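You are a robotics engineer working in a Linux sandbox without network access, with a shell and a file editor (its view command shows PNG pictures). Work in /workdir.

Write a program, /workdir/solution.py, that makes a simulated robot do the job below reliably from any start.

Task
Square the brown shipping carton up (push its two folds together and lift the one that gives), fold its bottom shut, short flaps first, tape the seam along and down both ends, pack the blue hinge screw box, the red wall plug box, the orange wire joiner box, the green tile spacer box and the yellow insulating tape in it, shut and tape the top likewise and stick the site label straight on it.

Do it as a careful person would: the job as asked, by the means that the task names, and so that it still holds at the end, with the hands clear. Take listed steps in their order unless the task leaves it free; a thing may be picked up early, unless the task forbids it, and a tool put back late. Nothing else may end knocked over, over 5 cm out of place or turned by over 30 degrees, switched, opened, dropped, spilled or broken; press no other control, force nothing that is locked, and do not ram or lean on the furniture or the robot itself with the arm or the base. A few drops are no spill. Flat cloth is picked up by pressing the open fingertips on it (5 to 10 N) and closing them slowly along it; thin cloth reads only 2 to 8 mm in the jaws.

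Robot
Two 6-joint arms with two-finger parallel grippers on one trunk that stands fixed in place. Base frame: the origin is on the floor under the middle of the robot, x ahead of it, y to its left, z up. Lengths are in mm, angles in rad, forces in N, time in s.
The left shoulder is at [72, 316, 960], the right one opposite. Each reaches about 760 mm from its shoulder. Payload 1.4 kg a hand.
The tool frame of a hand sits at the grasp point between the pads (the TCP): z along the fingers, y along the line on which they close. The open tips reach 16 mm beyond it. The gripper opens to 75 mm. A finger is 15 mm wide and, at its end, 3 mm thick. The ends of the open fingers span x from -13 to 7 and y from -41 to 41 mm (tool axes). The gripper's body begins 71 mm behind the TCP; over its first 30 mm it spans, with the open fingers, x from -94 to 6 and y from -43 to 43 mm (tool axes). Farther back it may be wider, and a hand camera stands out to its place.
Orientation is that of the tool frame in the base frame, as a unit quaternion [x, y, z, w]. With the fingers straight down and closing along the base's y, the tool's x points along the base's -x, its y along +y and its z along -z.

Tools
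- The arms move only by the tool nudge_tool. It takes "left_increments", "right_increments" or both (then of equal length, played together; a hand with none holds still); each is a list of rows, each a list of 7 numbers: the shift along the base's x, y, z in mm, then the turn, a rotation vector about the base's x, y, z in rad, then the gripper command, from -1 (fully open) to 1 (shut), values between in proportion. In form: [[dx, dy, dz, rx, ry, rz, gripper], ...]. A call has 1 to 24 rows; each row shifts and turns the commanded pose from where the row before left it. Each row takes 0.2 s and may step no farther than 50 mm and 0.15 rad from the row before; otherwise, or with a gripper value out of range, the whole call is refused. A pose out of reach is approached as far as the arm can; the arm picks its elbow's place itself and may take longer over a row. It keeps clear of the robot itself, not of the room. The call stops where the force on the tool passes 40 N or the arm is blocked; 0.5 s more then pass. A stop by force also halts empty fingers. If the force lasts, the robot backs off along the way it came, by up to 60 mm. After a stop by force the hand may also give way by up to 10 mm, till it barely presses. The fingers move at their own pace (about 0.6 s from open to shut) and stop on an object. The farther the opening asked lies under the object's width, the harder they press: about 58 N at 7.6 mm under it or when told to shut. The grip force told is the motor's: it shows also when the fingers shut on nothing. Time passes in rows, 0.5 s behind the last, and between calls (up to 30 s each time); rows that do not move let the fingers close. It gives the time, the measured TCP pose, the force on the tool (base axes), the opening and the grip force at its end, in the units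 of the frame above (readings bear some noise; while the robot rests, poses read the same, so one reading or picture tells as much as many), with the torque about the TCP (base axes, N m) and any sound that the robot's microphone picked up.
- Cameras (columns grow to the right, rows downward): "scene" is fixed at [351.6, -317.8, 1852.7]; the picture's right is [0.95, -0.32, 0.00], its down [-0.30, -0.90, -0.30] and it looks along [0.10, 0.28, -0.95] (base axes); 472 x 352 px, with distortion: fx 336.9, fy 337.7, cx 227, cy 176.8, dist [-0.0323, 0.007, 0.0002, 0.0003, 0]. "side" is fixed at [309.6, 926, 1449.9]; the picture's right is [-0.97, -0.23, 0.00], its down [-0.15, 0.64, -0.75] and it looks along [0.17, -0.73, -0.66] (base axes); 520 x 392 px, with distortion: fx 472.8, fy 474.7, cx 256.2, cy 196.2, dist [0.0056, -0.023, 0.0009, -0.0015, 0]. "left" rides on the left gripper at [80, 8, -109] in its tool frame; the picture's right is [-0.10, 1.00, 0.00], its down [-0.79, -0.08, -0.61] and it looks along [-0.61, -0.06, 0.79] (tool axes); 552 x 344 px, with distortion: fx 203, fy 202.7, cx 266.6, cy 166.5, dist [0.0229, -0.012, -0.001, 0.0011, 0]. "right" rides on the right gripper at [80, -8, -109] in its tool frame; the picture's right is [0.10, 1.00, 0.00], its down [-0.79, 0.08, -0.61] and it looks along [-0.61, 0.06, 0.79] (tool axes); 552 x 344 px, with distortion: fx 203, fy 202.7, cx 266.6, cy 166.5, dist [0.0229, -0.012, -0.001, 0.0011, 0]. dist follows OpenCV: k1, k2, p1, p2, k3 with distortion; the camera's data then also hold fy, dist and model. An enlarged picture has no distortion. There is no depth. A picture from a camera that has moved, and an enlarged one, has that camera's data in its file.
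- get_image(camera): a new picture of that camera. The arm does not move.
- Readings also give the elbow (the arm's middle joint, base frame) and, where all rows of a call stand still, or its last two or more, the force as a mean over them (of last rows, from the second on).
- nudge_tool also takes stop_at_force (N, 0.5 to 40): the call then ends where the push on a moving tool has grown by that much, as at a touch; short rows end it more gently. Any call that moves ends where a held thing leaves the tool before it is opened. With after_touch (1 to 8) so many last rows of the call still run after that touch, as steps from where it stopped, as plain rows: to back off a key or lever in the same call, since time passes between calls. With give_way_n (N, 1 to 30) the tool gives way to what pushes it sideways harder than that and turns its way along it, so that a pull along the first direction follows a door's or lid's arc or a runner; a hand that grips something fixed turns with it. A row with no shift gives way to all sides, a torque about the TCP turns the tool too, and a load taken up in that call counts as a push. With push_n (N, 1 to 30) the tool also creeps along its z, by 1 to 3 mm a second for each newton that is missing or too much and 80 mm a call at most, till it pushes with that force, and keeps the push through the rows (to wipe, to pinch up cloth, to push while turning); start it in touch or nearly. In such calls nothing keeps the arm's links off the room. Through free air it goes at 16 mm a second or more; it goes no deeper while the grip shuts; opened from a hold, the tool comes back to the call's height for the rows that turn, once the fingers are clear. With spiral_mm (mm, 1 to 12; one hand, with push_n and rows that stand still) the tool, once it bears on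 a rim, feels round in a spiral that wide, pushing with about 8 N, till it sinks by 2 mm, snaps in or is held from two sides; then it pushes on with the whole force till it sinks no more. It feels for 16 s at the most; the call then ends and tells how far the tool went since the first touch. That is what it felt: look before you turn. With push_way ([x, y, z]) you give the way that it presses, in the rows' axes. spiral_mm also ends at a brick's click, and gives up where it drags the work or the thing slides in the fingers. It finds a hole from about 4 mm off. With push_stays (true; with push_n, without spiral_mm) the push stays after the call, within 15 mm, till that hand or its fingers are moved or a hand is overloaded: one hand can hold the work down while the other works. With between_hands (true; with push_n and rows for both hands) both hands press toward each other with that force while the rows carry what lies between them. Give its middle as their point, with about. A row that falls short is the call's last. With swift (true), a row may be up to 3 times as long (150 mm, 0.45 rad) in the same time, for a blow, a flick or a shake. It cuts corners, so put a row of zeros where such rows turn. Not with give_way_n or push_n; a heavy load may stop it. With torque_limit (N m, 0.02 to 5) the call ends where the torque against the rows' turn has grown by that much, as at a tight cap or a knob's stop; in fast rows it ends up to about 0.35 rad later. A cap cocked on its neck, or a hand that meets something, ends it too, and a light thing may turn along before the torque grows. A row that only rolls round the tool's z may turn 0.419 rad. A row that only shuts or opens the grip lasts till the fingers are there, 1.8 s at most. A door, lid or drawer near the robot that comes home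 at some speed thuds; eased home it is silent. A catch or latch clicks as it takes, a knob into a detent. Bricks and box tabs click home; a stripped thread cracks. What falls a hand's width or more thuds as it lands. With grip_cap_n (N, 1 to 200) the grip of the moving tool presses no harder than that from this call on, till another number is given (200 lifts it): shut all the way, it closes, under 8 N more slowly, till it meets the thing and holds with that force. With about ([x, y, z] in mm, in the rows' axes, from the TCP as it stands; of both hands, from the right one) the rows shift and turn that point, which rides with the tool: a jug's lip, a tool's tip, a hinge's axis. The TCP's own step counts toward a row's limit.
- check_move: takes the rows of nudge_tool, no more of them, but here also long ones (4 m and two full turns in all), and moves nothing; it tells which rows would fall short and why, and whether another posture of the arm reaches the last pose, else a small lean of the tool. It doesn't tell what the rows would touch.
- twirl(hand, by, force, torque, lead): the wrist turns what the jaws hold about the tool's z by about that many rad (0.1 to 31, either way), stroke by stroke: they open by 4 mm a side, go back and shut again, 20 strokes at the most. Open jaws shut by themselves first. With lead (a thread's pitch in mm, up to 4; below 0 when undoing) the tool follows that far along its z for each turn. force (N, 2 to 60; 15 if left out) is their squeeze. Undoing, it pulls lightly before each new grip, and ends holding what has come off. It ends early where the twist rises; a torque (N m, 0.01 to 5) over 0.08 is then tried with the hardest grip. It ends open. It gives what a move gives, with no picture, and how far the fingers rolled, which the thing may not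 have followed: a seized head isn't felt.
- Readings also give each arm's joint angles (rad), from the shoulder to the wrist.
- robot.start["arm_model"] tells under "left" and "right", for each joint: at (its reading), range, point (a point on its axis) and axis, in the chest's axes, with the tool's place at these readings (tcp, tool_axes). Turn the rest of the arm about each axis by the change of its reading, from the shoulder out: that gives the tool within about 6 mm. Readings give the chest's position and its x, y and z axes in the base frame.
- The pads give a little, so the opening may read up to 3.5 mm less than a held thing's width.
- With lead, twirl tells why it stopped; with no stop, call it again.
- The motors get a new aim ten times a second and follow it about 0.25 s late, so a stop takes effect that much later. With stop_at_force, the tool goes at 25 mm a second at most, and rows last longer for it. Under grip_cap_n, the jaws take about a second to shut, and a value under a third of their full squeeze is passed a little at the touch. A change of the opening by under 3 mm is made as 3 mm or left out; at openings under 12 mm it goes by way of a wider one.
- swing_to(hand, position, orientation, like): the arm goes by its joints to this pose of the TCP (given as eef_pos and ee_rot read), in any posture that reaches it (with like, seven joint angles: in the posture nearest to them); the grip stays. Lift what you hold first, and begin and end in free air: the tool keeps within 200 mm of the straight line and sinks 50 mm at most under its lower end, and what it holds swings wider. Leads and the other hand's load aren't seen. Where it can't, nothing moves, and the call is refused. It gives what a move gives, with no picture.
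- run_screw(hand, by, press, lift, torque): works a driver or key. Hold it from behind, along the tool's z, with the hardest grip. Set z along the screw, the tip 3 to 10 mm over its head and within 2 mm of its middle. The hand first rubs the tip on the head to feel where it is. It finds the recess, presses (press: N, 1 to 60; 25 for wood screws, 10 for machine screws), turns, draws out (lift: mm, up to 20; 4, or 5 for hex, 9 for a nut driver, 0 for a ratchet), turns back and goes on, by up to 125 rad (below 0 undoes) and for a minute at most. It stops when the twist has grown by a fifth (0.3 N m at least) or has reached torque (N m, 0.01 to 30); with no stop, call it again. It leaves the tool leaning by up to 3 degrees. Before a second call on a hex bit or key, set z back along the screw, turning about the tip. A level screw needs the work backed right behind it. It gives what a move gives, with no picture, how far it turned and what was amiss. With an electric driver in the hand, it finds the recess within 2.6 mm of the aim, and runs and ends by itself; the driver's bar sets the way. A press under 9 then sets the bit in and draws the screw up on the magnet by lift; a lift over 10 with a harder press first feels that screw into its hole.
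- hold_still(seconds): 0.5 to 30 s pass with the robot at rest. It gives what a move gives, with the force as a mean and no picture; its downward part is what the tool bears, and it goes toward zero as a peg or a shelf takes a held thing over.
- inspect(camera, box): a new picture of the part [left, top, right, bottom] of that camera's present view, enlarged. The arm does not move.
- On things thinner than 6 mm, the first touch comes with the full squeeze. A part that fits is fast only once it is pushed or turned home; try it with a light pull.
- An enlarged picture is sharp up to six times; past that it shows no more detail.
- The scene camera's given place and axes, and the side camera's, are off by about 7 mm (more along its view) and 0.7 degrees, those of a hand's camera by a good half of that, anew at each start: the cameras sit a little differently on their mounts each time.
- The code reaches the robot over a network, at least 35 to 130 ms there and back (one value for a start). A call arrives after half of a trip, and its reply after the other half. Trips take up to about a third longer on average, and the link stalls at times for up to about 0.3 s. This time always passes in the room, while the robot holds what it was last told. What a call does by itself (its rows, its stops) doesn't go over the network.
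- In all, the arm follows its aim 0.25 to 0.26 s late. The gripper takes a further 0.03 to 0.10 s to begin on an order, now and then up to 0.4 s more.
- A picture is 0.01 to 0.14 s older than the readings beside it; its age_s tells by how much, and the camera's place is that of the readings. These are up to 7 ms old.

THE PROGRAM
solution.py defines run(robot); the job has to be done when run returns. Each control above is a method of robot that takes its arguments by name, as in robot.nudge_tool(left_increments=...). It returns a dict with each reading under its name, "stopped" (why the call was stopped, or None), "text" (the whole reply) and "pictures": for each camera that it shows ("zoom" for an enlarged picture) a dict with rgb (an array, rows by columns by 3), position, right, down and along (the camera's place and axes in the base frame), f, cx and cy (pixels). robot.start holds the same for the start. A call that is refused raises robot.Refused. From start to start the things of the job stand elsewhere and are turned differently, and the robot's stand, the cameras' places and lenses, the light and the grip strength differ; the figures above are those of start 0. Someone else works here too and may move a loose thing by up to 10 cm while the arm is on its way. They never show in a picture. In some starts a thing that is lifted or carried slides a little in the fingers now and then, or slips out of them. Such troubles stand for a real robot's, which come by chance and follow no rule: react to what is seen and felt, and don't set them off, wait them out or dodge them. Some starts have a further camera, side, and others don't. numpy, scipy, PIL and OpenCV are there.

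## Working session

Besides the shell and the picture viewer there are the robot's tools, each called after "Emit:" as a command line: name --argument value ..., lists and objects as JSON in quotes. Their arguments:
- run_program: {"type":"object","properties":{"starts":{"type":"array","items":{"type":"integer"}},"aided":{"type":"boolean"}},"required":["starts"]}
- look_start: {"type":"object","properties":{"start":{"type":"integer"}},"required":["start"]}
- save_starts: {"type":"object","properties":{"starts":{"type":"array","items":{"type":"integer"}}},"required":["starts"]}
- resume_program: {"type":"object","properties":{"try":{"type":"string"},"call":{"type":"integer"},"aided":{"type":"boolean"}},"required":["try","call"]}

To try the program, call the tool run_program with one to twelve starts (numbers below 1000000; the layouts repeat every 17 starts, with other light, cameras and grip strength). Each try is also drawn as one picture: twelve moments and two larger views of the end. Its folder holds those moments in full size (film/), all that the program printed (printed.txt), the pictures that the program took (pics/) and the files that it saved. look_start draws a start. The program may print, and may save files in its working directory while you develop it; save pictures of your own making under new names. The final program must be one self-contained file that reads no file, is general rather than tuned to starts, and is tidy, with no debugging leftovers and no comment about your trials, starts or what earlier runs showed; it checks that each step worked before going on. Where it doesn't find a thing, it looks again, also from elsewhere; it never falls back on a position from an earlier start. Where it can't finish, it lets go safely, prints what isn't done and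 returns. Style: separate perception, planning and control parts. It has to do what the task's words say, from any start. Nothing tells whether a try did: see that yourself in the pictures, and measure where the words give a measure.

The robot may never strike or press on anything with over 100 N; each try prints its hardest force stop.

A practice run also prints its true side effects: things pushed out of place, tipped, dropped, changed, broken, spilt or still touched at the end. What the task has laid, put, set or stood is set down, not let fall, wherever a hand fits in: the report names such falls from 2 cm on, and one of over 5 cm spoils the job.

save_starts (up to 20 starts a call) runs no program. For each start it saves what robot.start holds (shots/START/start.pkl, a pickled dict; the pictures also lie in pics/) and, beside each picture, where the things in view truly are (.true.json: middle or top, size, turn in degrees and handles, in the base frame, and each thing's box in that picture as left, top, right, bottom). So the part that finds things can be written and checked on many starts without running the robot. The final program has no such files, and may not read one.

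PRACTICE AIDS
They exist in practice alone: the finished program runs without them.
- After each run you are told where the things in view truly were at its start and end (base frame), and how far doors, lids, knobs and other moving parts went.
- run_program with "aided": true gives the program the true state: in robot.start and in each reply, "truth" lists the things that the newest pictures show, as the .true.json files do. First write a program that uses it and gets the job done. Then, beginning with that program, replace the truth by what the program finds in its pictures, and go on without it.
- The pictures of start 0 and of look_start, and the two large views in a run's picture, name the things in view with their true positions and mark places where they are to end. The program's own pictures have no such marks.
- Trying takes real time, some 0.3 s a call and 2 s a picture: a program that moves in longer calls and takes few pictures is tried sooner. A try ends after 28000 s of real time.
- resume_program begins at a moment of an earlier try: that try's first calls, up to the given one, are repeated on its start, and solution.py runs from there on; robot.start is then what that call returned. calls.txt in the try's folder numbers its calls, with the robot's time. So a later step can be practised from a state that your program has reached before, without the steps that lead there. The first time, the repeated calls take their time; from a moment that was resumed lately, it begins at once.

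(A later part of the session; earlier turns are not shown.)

```bash
cd /workdir; ls; wc -l src/*
```

```text
__pycache__
br
cfg.sh
dry.py
exp
lg
mk.sh
old
pics
pv.py
rep.py
runs
sheet.py
shots
solution.py
src
start0
v
   152 src/a_geom.py
   112 src/b_robot.py
   102 src/c_things.py
   104 src/d_camera.py
    88 src/e_find.py
   171 src/f_edges.py
   108 src/g_calib.py
    60 src/h_eyes.py
   131 src/j_route.py
   299 src/k_poses.py
   118 src/m_arms.py
    86 src/n_work.py
   574 src/p_steps.py
    40 src/q_run.py
   184 src/z_dev.py
  2329 total
```

```bash
cd /workdir; cat src/p_steps.py src/q_run.py
```

```text
# ======================================================================================
# CONTROL: finding the things
# ======================================================================================
UNKNOWN_ROOM = [Box(Pose((500, 0, 780)), (700, 1400, 90)), Box(Pose((810, 0, 900)), (400, 1400, 400))]
WELL_SEEN = 3.5  # misfit in mm up to which a sighting is trusted


def find_flat_carton(views):
    carton, score = fit_carton(views, guess_flat_carton(Chart(views, (170, -450), (750, 400), TABLE_Z + 13)), spread=10)
    require(score > 0.6, 'the flat carton is not to be found')
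    return carton


def look_round(w):
    """Surveys the table from above, then from both hands, and calibrates the arms and cameras on what they share."""
    arms, eyes, room = w.arms, w.eyes, w.room
    arms.grip(dict.fromkeys(HANDS, 75))
    for hand in HANDS:
        w.travel(hand, PARKED, UNKNOWN_ROOM)
    survey = eyes.survey()
    marks, pictures, mounts, shots = Marks(survey, find_flat_carton(survey)), {}, {}, {}
    for hand in HANDS:
        pictures[hand] = []
        for q in CALIBRATION_JOINTS:
            w.travel(hand, vec(*q), UNKNOWN_ROOM)
            pictures[hand].append((eyes.picture(hand), arms.joints(hand)))
        w.travel(hand, PARKED, UNKNOWN_ROOM)
        mounts[hand] = find_mount(hand, [view for view, _ in pictures[hand]])
        shots[hand] = [shot for shot in itertools.starmap(marks.shot, pictures[hand]) if shot]
        require(shots[hand], 'the %s hand camera shows nothing to calibrate on' % hand)
    eyes.scene, arms.model, _ = calibrate(eyes.scene, mounts, shots)
    survey = [view.seen_from(eyes.scene) for view in survey]
    close = {hand: [view.seen_from(arms.model[hand].tool(q) * arms.model[hand].mount) for view, q in pictures[hand]] for hand in HANDS}

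    def anywhere(finder, hand, low, high, z=TABLE_Z):
        found = finder(Chart(survey, low, high, z))
        for view in close[hand]:
            if found.misfit > WELL_SEEN:
                found = best_of([found, finder(Chart([view], low, high, z))])
        return found.pose if found.misfit < 3 * WELL_SEEN else None

    room.carton, w.carton_seen_at = find_flat_carton(survey), arms.moves
    room.board = find_board(Chart(survey, (400, -600), (1100, 500), TABLE_Z, step=2.5)).pose
    room.gun = anywhere(find_gun, 'right', (150, -700), (800, -50))
    room.feeder = anywhere(find_label, 'right', (150, -750), (750, -200), LABEL_Z)
    sightings = {goods: anywhere(functools.partial(find_goods, goods=goods), 'left', (150, 0), (850, 650)) for goods in GOODS}
    room.goods = {goods: pose for goods, pose in sightings.items() if pose}


def things_found(w):
    return w.room.carton and w.room.gun and w.room.feeder


# ======================================================================================
# CONTROL: squaring the carton up and turning it
# ======================================================================================
def slide_flat_carton(w):
    arms, carton = w.arms, w.carton()
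    target = flat_site(w.room, w.arms.model)
    arms.grip(dict.fromkeys(HANDS, 0))
    for hand in HANDS:
        w.travel(hand, on_flat_carton(carton, hand, 25))
    w.expect(target)
    arms.move({hand: on_flat_carton(carton, hand, 0, -7 * Z) for hand in HANDS}, step=10)
    drag = {hand: target.ground.R.T @ unit(on_flat_carton(target, hand, 0).p - on_flat_carton(carton, hand, 0).p) for hand in HANDS}
    arms.move({hand: on_flat_carton(target, hand, 0, 3 * drag[hand] - 7 * Z) for hand in HANDS}, step=10)
    arms.move({hand: [on_flat_carton(target, hand, 0, -3 * Z), on_flat_carton(target, hand, 30)] for hand in HANDS}, step=12)
    w.suppose(target)


def flat_carton_placed(w):
    return w.carton().shear != FLAT or flat_site(w.room, w.arms.model) == w.room.carton


def pin_lower_layer(w, carton):
    """Slips the left fingertips in between the two layers of flaps and presses the lower one on the table."""
    arms, ground = w.arms, carton.ground.inv()
    for rise in (5.0, 6.5, 3.8, 8.0):
        arms.go('left', [wedge(carton, -148, 12), wedge(carton, -148, 0, -2.5 * Z)], step=5)
        table = (ground * arms.tip('left'))[2]
        entry = wedge(carton, -148, table + rise)
        arms.go('left', entry)
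        arms.settle('left', entry, 0.7)
        arms.shift('left', 26 * carton.ground.R[:, 0], step=4)
        x = (ground * arms.tip('left'))[0]
        arms.go('left', wedge(carton, x, table + CARD, vec(1, 0, -8)), step=5)
        x, _, z = ground * arms.tip('left')
        if x > -131 and 0 < z - table < 7:
            return
        arms.go('left', [wedge(carton, x, z + 1), wedge(carton, -150, z + 1)], step=10)
    raise Trouble('the fingertips do not get in between the layers of the flat carton')


def square_up(w):
    """Holds the lower layer, pushes the right fold toward the left one and lifts it, well past square, so that it stays."""
    arms, carton = w.arms, w.carton()
    start = carton.shear - FLAT
    arms.grip(dict.fromkeys(HANDS, 0))
    w.expect(*(carton.but(shear=shear) for shear in (0, -25, -50)))
    if start < 10:
        w.travel('right', at_right_fold(carton, -220, 35))
        w.travel('left', wedge(carton, -150, 25))
        arms.go('right', at_right_fold(carton, -220, 13, -6 * Z), step=6)
        pin_lower_layer(w, carton)
        arms.go('right', [at_right_fold(carton, y, z) for y, z in ((-220, 40), (-301, 40), (-301, 10))])
        arms.go('right', [at_right_fold(carton, -300, 0, -Z), at_right_fold(carton, -290, 1, 3 * Y)], step=5)
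    else:
        w.travel('left', wedge(carton, -118, 22))
        arms.go('left', wedge(carton, -118, CARD, vec(1, 0, -8)), step=6)
        w.travel('right', raising_wall(carton, start).moved(-25 * Y))
    angles = [angle for angle in (8, 15, 25, 40, 55, 70, 90, 105, 120, 130, 140) if angle > start]
    arms.go('right', [raising_wall(carton, angle, vec(0, 2, 1) if angle < 100 else Y) for angle in angles], step=12)
    arms.wait(4)
    arms.go('right', [raising_wall(carton, angle) for angle in (125, 110, 90, 75)], step=15)
    arms.move({'right': raising_wall(carton, 75).moved(vec(0, -40, 30)), 'left': [wedge(carton, -122, 14), wedge(carton, -150, 45)]})
    w.suppose(carton.but(shear=0))


def squared(w):
    return not w.carton().lying or abs(w.carton().shear) < 15


def stand_up(w):
    """Lifts the lying carton by its topmost flap, so that it comes to stand with its open end up."""
    arms, carton = w.arms, w.carton()
    K, standing = carton.pose, carton.but(x=SITE[0], y=SITE[1], yaw=0, lying=False)
    arms.grip({'left': 44})
    w.travel('left', before_top_flap(K))
    w.expect(standing)
    arms.go('left', astride_top_flap(K), step=15)
    arms.grip({'left': 18}, cap=25)
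    arms.opening['left'] = 0
    arms.go('left', [on_top_flap(K, 25)] * 4, step=5)
    require(1 < arms.width('left') < 12, 'the topmost flap is not between the fingers')
    arms.go('left', tipping_up(carton), step=14, turn=4.5)
    w.suppose(standing)
    arms.grip({'left': 30})
    arms.go('left', arms.goal['left'].backed(60).turned(rot(Y, -8), arms.goal['left'].p))


def standing(w):
    return not w.carton().lying


def carry_by_short_flaps(w, carton, target):
    arms, away = w.arms, vec(-15, 0, 48)
    arms.grip(dict.fromkeys(HANDS, 40))
    for hand in HANDS:
        w.travel(hand, on_standing_flap(carton, hand).moved(away))
    arms.move({hand: on_standing_flap(carton, hand) for hand in HANDS}, step=15)
    arms.grip(dict.fromkeys(HANDS, 0), cap=25, rows=4)
    require(min(map(arms.width, HANDS)) > 0.8, 'a short flap is not between the fingers')
    arms.move({hand: [on_standing_flap(at, hand).moved(up * Z) for at, up in ((carton, 8), (target, 8), (target, 0))] for hand in HANDS},
              step=8, turn=3.5)
    arms.grip(dict.fromkeys(HANDS, 30))
    arms.move({hand: on_standing_flap(target, hand).moved(away) for hand in HANDS})


def take_by_end_walls(w, K, x, z, press):
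    w.arms.grip(dict.fromkeys(HANDS, 0))
    for hand in HANDS:
        w.travel(hand, on_end_wall(K, hand, x, z, gap=30))
    w.arms.move({hand: [on_end_wall(K, hand, x, z, gap=3), on_end_wall(K, hand, x, z, press=press)] for hand in HANDS}, step=11)


def pliable(carton):
    """Whether the carton is an open tube, which can still be set square."""
    return carton.lower == UP and max(carton.upper) < 15


def put_on_site(w):
    """Moves the standing carton to where both hands reach all of it, and sets it square."""
    carton = w.carton()
    target = carton.but(x=SITE[0], y=SITE[1], yaw=0, shear=0 if pliable(carton) else carton.shear)
    w.expect(target)
    if pliable(carton):
        carry_by_short_flaps(w, carton, target)
    else:
        K, z = target.pose, 38 if carton.lower == FOLDED else 15
        take_by_end_walls(w, carton.pose, 0, z, 6)
        w.arms.move({hand: [on_end_wall(K, hand, 0, z, press=6), on_end_wall(K, hand, 0, z, gap=30)] for hand in HANDS}, step=8)
    w.suppose(target)


def on_site(w):
    carton = w.carton()
    far, askew = (15, 4) if max(carton.upper) < 15 else (25, 6)
    return norm(SITE - carton[:2]) < far and abs(carton.yaw) < askew and (abs(carton.shear) < 3 or not pliable(carton))


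PLACING = Step('setting the carton in place', put_on_site, on_site)


def swing_over(w):
    """Lifts the carton by two points near one side, so that it swings over, and lays it down with its open end near."""
    carton = w.carton()
    K, x, z = carton.pose, -58, -11
    lying = Carton(min(485, w.room.board.p[0] - 120) if w.room.board else 485, SITE[1], 0, True, -carton.shear, UP, FOLDED)
    take_by_end_walls(w, K, x, z, 5)
    w.expect(lying)
    start, end = K * vec(x, 0, z), vec(lying.x + z, lying.y, TABLE_Z + FLANK - x)
    top = TABLE_Z + math.hypot(FLANK - x, carton.depth + z) + 12
    way = (((start[0] + 10, start[1], (start[2] + top) / 2, carton.yaw), 0.6), ((start[0] + 40, start[1], top, carton.yaw), 0.6),
           ((end[0] - 25, end[1], top, 0), 0.6), ((*end, 0), -0.5))
    for place, lift in way:
        w.arms.move({hand: on_end_wall(level_pose(*place), hand, 0, 0, press=5, lift=lift) for hand in HANDS}, step=10)
    w.arms.move({hand: on_end_wall(level_pose(*end, 0), hand, 0, 0, gap=35) for hand in HANDS}, step=12)
    w.suppose(lying)


def swung_over(w):
    return w.carton().lower == FOLDED


# ======================================================================================
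# CONTROL: folding the flaps
# ======================================================================================
SHORT_FLAP_REST, LONG_FLAP_REST = 58, 52  # where the flaps spring back to


def fold_short_flap(w, hand):
    """Folds a short flap past level, so that it springs back only part of the way."""
    arms, carton, other = w.arms, w.carton(), OTHER[hand]
    K, flap = carton.pose, END_FLAP[hand]
    start = max(0, carton.upper[flap])
    arms.grip(dict.fromkeys(HANDS, 0))
    w.travel(hand, on_short_flap(K, hand, start, 25))
    w.travel(other, stopping(K, other, 25))
    w.expect(carton.with_flaps({flap: SHORT_FLAP_REST}), carton.with_flaps({flap: 30}))
    way = [folding_short_flap(K, hand, angle) for angle in (start, 6, 13, 25, 35, 45, 58, 70, 85, 100, 112) if angle >= start]
    arms.move({h: [poses[h] for poses in way] for h in HANDS}, step=10)
    arms.move({hand: [on_short_flap(K, hand, angle, gap) for angle, gap in ((100, 8), (85, 8), (70, 10), (55, 25))],
               other: stopping(K, other, 25)}, step=20)
    w.suppose(w.guesses[0])


def short_flap_folded(w, hand):
    return w.carton().upper[END_FLAP[hand]] > 48


def fold_long_flaps(w):
    """The right hand keeps the short flaps down while the left one folds the far flap on to them; then the near flap."""
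    arms, carton = w.arms, w.carton()
    K, shut = carton.pose, carton.but(upper=(LONG_FLAP_REST, LONG_FLAP_REST, 84, 84))
    start = max(0, carton.upper[FAR])
    if start < 40:
        arms.grip({'left': 34, 'right': 0})
        w.travel('right', bridging(K, 55))
        w.travel('left', on_far_flap_end(K, start).backed(55))
        w.expect(shut, shut.with_flaps({NEAR: 0}), shut.with_flaps({NEAR: 0, FAR: 25}))
        arms.move({'right': bridging(K, 2, 6), 'left': on_far_flap_end(K, start)}, step=14)
        arms.grip({'left': 0}, cap=25, rows=5)
        require(arms.width('left') > 0.8, 'the far flap is not between the fingers')
        arms.go('left', [on_far_flap_end(K, angle, True) for angle in (3, 10, 18, 26, 34, 38) if angle > start], step=12, turn=4.5)
        arms.go('right', [bridging(K, 50).moved(-10 * Y), bridging(K, 60).moved(-110 * Y)])
        arms.go('left', [on_far_flap_end(K, angle, True) for angle in (48, 58, 66)], step=12, turn=4.5)
        w.suppose(shut.with_flaps({NEAR: carton.upper[NEAR], FAR: 66}))
        w.travel('right', on_far_flap(K, 66, 25))
        arms.go('right', on_far_flap(K, 66, press=6), step=8)
        arms.opening['left'] = 16
        arms.go('left', [on_far_flap_end(K, 66)] * 3, loose=True)
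        arms.go('left', on_far_flap_end(K, 66).backed(65), step=15, loose=True)
    else:
        arms.grip({'right': 0})
        w.travel('right', on_far_flap(K, start, 25))
        w.expect(shut)
        arms.go('right', on_far_flap(K, start, press=3), step=8)
    arms.go('right', [on_far_flap(K, 78, press=6), on_far_flap(K, 90, press=14)], step=10)
    w.suppose(shut.with_flaps({NEAR: carton.upper[NEAR], FAR: 90}))
    start = max(0, carton.upper[NEAR])
    arms.grip({'left': 0})
    w.travel('left', on_near_flap(K, start, 22))
    arms.go('left', on_near_flap(K, start), step=8)
    arms.go('left', [on_near_flap(K, angle, press=5 + angle / 20) for angle in np.linspace(start, 90, 13)[1:]], step=15)
    arms.move({'left': [on_near_flap(K, 90), on_near_flap(K, 70, 8), on_near_flap(K, 50, 25)],
               'right': [on_far_flap(K, 90), on_far_flap(K, 70, 8), on_far_flap(K, 50, 25)]}, step=15)
    w.suppose(shut)


def long_flaps_folded(w):
    return min(w.carton().upper[:2]) > 40


# ======================================================================================
# CONTROL: taping
# ======================================================================================
def note_gun_held(w):
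    """Measures how the gun sits in the hand now."""
    held = w.eyes.held_gun()
    w.arms.load['right'], w.room.gun = Load(held, placed(GUN_BALLS, held), held * GUN_MASS_CENTRE, GUN_WEIGHT), None
    return held


def sight_gun(w):
    """Hovers over the gun and looks at it, till it is where it was expected."""
    w.arms.grip({'right': 75})
    for _ in range(4):
        if not w.room.gun:
            w.stand_back(PARKED)
            found = find_gun(Chart(w.eyes.survey(), (150, -700), (800, 250), TABLE_Z))
            require(found.misfit < 3 * WELL_SEEN, 'the tape gun is not to be found')
            w.room.gun = found.pose
        aimed = w.room.gun
        w.travel('right', gun_grip(aimed).moved(120 * Z))
        found = find_gun(w.eyes.chart('right', aimed * vec(60, 0, 0), 260))
        w.room.gun = found.pose if found.misfit < 2 * WELL_SEEN else None
        if w.room.gun and norm(w.room.gun.p - aimed.p) < 20 and w.room.gun.angle_to(aimed) < 10:
            return w.room.gun
    raise Trouble('the tape gun is not to be made out from the hand')


def grip_gun(w, gun, force):
    arms, grip = w.arms, gun_grip(gun)
    arms.grip({'right': opening_for_gun(w.room, gun)})
    arms.go('right', grip.moved(38 * Z), step=20)
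    arms.settle('right', grip.moved(38 * Z))
    arms.shift('right', -38 * Z, step=10)
    require(arms.read('right').p[2] < grip.p[2] + 6, "the fingers do not get down round the tape gun's handle")
    arms.settle('right', grip, 2.0)
    arms.grip({'right': 0}, cap=force, rows=4)
    require(16 < arms.width('right') < 27, "the tape gun's handle is not between the fingers")


def take_gun(w):
    """Takes the gun lightly by the end of its handle and lifts it till it hangs; then grips it hard."""
    gun = sight_gun(w)
    w.gun_home = w.gun_home or gun
    grip_gun(w, gun, 9)
    w.arms.go('right', hoisting_gun(gun), step=12, turn=3.5)
    w.arms.grip({'right': 0}, cap=200, rows=3)
    note_gun_held(w)


def gun_in_hand(w):
    return w.arms.load['right'] is not None and 16 < w.arms.width('right') < 27


def roll(w, K, *stations, step=12.0, **slant):
    """Takes the gun's roller through stations (y, z, lean, force)."""
    w.arms.go('right', [rolling(K, w.arms.load['right'].pose, *station, **slant) for station in stations], step=step)


def rest_gun(w):
    w.travel('right', Pose((470, -400, 1110), heading(2)))


def tape_right_half(w, shift):
    """The left hand presses the flaps shut while the gun runs along the seam to the right and down that end."""
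    arms, carton, held = w.arms, w.carton(), note_gun_held(w)
    K, shut, down = carton.pose.moved(shift), carton.but(upper=FOLDED), -6.5 * Z
    arms.grip({'left': PALM_OPENING})
    w.travel('left', palm(K, 38, 85, -45, 85))
    w.expect(shut)
    arms.go('left', [palm(K, 38, 85, -45, height, -press * Z) for height, press in ((50, 3), (25, 7), (0, 15))], step=12)
    w.suppose(shut)
    w.travel('right', rolling(K, held, 28, TOP + 35, 50))
    roll(w, K, (28, TOP + 12, 50, down))
    roll(w, K, (-110, TOP + 12, 55, down))
    roll(w, K, (-110, TOP + 20, 58), (-END - 20, TOP + 12, 62), (-END - 18, TOP - 20, 65))
    roll(w, K, (-END - 12, TOP - 20, 65, 6 * Y))
    roll(w, K, (-END - 12, TOP - 55, 65, 6 * Y), step=8)
    roll(w, K, (-END - 16, TOP - 55, 65), (-END - 70, TOP - 40, 45), (-END - 90, TOP + 70, 30), step=25)
    arms.go('left', [palm(K, 38, 85, -45, 0, -4 * Z), palm(K, 38, 85, -45, 60)], step=20)
    rest_gun(w)


def tape_left_half(w, shift):
    """The left hand anchors the carton while the gun runs up the left end and on along the seam."""
    arms, K, held, down = w.arms, w.carton().pose.moved(shift), note_gun_held(w), -7 * Z
    require(w.room.carton.upper == FOLDED, 'the tape does not hold the flaps down')
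    arms.grip({'left': PALM_OPENING})
    w.travel('left', palm(K, -66, 0, -25, 30))
    arms.go('left', palm(K, -66, 0, -25, 0, -20 * Z), step=15)
    skew = left_end_skew(w.space('right', []), K, held)
    w.travel('right', rolling(K, held, END + 35, TOP - 46, 3, azimuth=5, skew=skew))
    arms.go('left', palm(K, -66, 0, -25, 0, vec(0, 3.5, -20)))
    roll(w, K, (END + 12, TOP - 48, 3, -6.5 * Y), azimuth=5, skew=skew)
    roll(w, K, (END + 12, TOP - 16, 3, -6.5 * Y), step=8, azimuth=5, skew=skew)
    roll(w, K, (END + 20, TOP - 16, 8), (END + 18, TOP + 22, 18), azimuth=8, skew=skew)
    roll(w, K, (112, TOP + 22, 25), azimuth=8)
    roll(w, K, (112, TOP + 12, 25, down), azimuth=8)
    roll(w, K, (15, TOP + 12, 25, down), azimuth=8)
    roll(w, K, (15, TOP + 45, 25), (-190, TOP + 60, 25), step=25)
    arms.go('left', [palm(K, -66, 0, -25, 0, -3 * Z), palm(K, -66, 0, -25, 40)], step=20)
    rest_gun(w)


def put_gun_back(w):
    """Stands the gun on its toe, loosens the grip and lets it swing back till it lies; if it lies already, draws it home."""
    arms, home = w.arms, w.gun_home
    if arms.load['right']:
        held = note_gun_held(w)
        w.travel('right', lowering_gun(home, held, 68, 60))
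        arms.load['right'], w.room.gun = None, home
        arms.go('right', lowering_gun(home, held, 68), step=10)
        arms.grip({'right': 0}, cap=9, rows=3)
        arms.go('right', [lowering_gun(home, held, angle, borne=1.8 if angle else 0) for angle in (60, 52, 44, 36, 28, 20, 12, 5, 0)],
                step=14, turn=5)
    else:
        gun, w.room.gun = w.room.gun, home
        grip_gun(w, gun, 200)
        arms.go('right', [gun_grip(at).moved(up * Z).pushing(2 * Z, at.p) for at, up in ((gun, 4), (home, 4), (home, 0))], step=8, turn=2.5)
    arms.grip({'right': opening_for_gun(w.room, home)})
    arms.shift('right', 90 * Z)


def gun_put_back(w):
    return not w.arms.load['right'] and norm(sight_gun(w) * HUB - w.gun_home * HUB) < 30 and w.room.gun.angle_to(w.gun_home) < 12


def tape_shut(w):
    """Takes the gun, runs it over each half of the seam that lacks tape, and puts it back."""
    shift = wobble(w.attempt, 5)
    w.carry_out(PLACING)
    w.carry_out(Step('taking the tape gun', take_gun, gun_in_hand))
    try:
        for hand in w.untaped:
            (tape_left_half if hand == 'left' else tape_right_half)(w, shift)
    except Trouble:
        w.recover()
        raise
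    finally:
        w.carry_out(Step('putting the tape gun back', put_gun_back, gun_put_back))


def taped(w):
    """Whether all of the seam and both ends show tape; notes the halves that do not."""
    carton = w.carton()

    def shown(hand):
        K, (seam, leg) = carton.pose, tape_cells(carton.pose, hand)
        return all(shows_tape(w.see(hand, np.vstack([cells + x * K.R[:, 0] for x in (-42, 0, 42)]), normal), K, cells)
                   for cells, normal in ((seam, Z), (leg, SIDE[hand] * K.R[:, 1])))

    w.untaped = [hand for hand in ('right', 'left') if carton.upper != FOLDED or not shown(hand)]
    return not w.untaped


# ======================================================================================
# CONTROL: packing
# ======================================================================================
def note_goods(w, chart, misfit=WELL_SEEN):
    """Notes those of the things yet to be packed that the chart shows on the table, and gives them."""
    sightings = {goods: find_goods(chart, goods) for goods in GOODS if goods not in w.room.packed}
    seen = {goods: found.pose for goods, found in sightings.items() if found.misfit < misfit and not w.room.carton.covers(found.pose.p)}
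    w.room.goods.update(seen)
    return seen


def search_goods(w, goods):
    """Looks for a thing with the scene camera, then from the left hand over its side of the table; True if it is found."""
    w.room.goods.pop(goods, None)
    w.stand_back(PARKED)
    area = (150, -350), (850, 680), TABLE_Z
    views = itertools.chain([w.eyes.survey()], ([w.look('left', corners((160, 160, 0)) + (x, y, TABLE_Z + 45), enlarged=False)]
                                                for x, y in ((400, 400), (420, 240), (600, 420), (600, 220), (280, 420))))
    return any(goods in note_goods(w, Chart(pictures, *area), 2 * WELL_SEEN) for pictures in views)


def approach_goods(w, goods):
    """Brings the open hand over a thing and looks at it from there, till it is where it was expected; gives the plan."""
    w.arms.grip({'left': 75})
    for _ in range(4):
        require(goods in w.room.goods or search_goods(w, goods), 'the %s is not to be found' % goods.name)
        aimed, plan = w.room.goods[goods], plan_packing(w.arms.model['left'], w.room, goods)
        w.travel('left', plan.pick.backed(HOVER))
        pose, misfit = find_goods(w.eyes.chart('left', aimed.p, 220), goods)
        if pose and norm(pose.p - aimed.p) < 10 and (goods.round or abs(wrap(pose.yaw - aimed.yaw, 180)) < 10):
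            return plan._replace(pick=plan.pick.moved((pose.p - aimed.p) * (misfit < WELL_SEEN)))
        if misfit < 2 * WELL_SEEN:
            w.room.goods[goods] = pose
        else:
            del w.room.goods[goods]
    raise Trouble('the %s is not to be made out from the hand' % goods.name)


def pick_up(w, goods, plan):
    arms, (_, width, height) = w.arms, goods.size
    arms.go('left', plan.pick.backed(35), step=15)
    arms.go_on('left', [plan.pick], step=12)
    require(norm(arms.read('left').p - plan.pick.p) < 10, 'the fingers do not get round the %s' % goods.name)
    arms.grip({'left': 0}, cap=14, rows=5)
    require(height - 6 < arms.width('left') < width + 7, 'the %s is not between the fingers' % goods.name)
    held = plan.grip.inv()
    arms.load['left'] = Load(held, placed(goods_balls(goods), held), held.p, 1.0)
    del w.room.goods[goods]
    arms.go('left', [plan.pick.moved(8 * Z), plan.pick.backed(50).moved(8 * Z)], step=15)


def set_down(w, goods, places):
    arms, room = w.arms, w.room
    opened = Space(arms.model['left'], hand_balls(goods.size[1] + SPARE), room.boxes())
    pose, _, place = setting_down(opened, goods, arms.load['left'].pose.inv(), places)
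    inside = room.carton.covers(place.p)
    way = w.space('left').way_up(pose.moved(2 * Z), 190 if inside else 70)
    w.travel('left', way[-1])
    arms.go('left', way[:4:-1], step=16)
    arms.go_on('left', way[4::-1], step=12)
    if arms.read('left').p[2] > pose.p[2] + 15:
        arms.go('left', way[3:], step=20)
        raise Trouble('the %s does not go down into its place' % goods.name)
    arms.load['left'] = None
    if inside:
        room.packed[goods] = room.carton.pose.inv() * place
    else:
        room.goods[goods] = place
    arms.grip({'left': arms.width('left') + SPARE + 2}, rows=2)
    arms.go('left', way[1:], step=20, loose=True)


def pack(w, goods):
    carton = w.carton()
    if w.arms.load['left']:
        return set_down(w, goods, [(carton.pose * slot).moved(wobble(w.attempt, 6)) for slot in slots(goods)])
    plan = approach_goods(w, goods)
    pick_up(w, goods, plan)
    set_down(w, goods, plan.places)


def packed(w, goods):
    """Whether the thing shows inside the carton or, having been left there, nowhere else."""
    room = w.room
    if w.arms.load['left'] or goods in room.goods:
        return False
    carton, left_at = w.carton(), room.packed.pop(goods, None)
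    spots = left_at * (corners((30, 20, 0)) + goods.size[2] / 2 * Z) if left_at else corners((110, 170, 0))
    if shows_goods(w.see('left', carton.pose * spots), carton, goods) or left_at and not search_goods(w, goods):
        room.packed[goods] = left_at or slots(goods)[0]
    return goods in room.packed


# ======================================================================================
# CONTROL: the label
# ======================================================================================
def stick_label(w):
    """Peels the label off by its free end, lays it on the carton and presses it on."""
    arms, feeder = w.arms, w.room.feeder
    K = w.carton().pose
    place = label_place(K)
    pitch, azimuth = max(itertools.product((18, 25, 35, 45), (20, 30, 40, 10)), key=lambda way: min(0.1, arms.model['right'].margin(
        [on_label_end(feeder, LABEL_GRIP, z, way[1], way[0], back) for z, back in ((0, 35), (0, 0), (110, 0))] +
        [on_label_end(place, x, z, way[1], way[0]) for x, z in ((-27, 90), (-40, 9), (-120, 40))])))
    arms.grip({'left': 0, 'right': 30})
    before = on_label_end(feeder, LABEL_GRIP, 0, azimuth, pitch, 35)
    w.travel('right', before)
    arms.settle('right', before)
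    arms.shift('right', 35 * before.R[:, 2], step=10)
    arms.grip({'right': 0}, cap=20, rows=4)
    arms.go('right', on_label_end(feeder, LABEL_GRIP, 110, azimuth, pitch), step=8)
    arms.load['right'] = Load(Pose(), vec(0, 0, 50, 65)[None], TIP, 0.0)
    over = on_label_end(place, LABEL_GRIP + 15, 90, azimuth, pitch)
    w.travel('right', over)
    arms.settle('right', over)
    offset = arms.goal['right'].p - over.p
    arms.load['right'] = None
    arms.go('right', [on_label_end(place, LABEL_GRIP + x, z, azimuth, pitch).moved(offset) for x, z in ((15, 55), (7, 38), (2, 20), (0, 9))], step=8)

    def dab(*spots):
        arms.go('left', [on_label(place, x, y, z, press) for x, y in spots for z, press in ((20, 0), (2, 6), (2, 6), (20, 0))], step=15)

    w.travel('left', on_label(place, 45, 0, 40))
    dab((45, 0), (25, 0))
    arms.go('left', [on_label(place, 5, 0, 20), on_label(place, 5, 0, 2, 10)], step=15)
    arms.grip({'right': 14}, rows=3)
    arms.go('right', [on_label_end(place, x, z, azimuth, pitch) for x, z in ((-55, 14), (-100, 14), (-120, 40))], step=6, loose=True)
    arms.go('left', on_label(place, 5, 0, 20))
    dab((-12, 0), (-30, 0), (-48, 0))
    arms.go('left', on_label(place, -48, 0, 60))


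def labelled(w):
    return False


# ======================================================================================
# CONTROL: the job
# ======================================================================================
def for_one(name, act, done, which):
    return Step(name, lambda w: act(w, which), lambda w: done(w, which))


def closing(end):
    """The steps that fold and tape one end of the carton."""
    return [PLACING, for_one("folding the %s's left flap" % end, fold_short_flap, short_flap_folded, 'left'),
            PLACING, for_one("folding the %s's right flap" % end, fold_short_flap, short_flap_folded, 'right'),
            PLACING, Step("folding the %s's long flaps" % end, fold_long_flaps, long_flaps_folded),
            Step('taping the %s' % end, tape_shut, taped)]


STEPS = [Step('finding the things', look_round, things_found),
         Step('sliding the flat carton within reach', slide_flat_carton, flat_carton_placed),
         Step('squaring the carton up', square_up, squared),
         Step('standing it bottom up', stand_up, standing),
         *closing('bottom'),
         Step('laying it down', swing_over, swung_over),
         Step('standing it upright', stand_up, standing),
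         PLACING,
         *(for_one('packing the ' + goods.name, pack, packed, goods) for goods in GOODS),
         *closing('top'),
         Step('sticking the label on', stick_label, labelled)]


def run(robot):
    w = Work(robot)
    for index, step in enumerate(STEPS):
        try:
            w.carry_out(step)
        except Trouble as trouble:
            print('Gave up at %s: %s.' % (step.name, trouble))
            print('Not done: %s.' % '; '.join(dict.fromkeys(step.name for step in STEPS[index:])))
            return
    w.stand_back()
```

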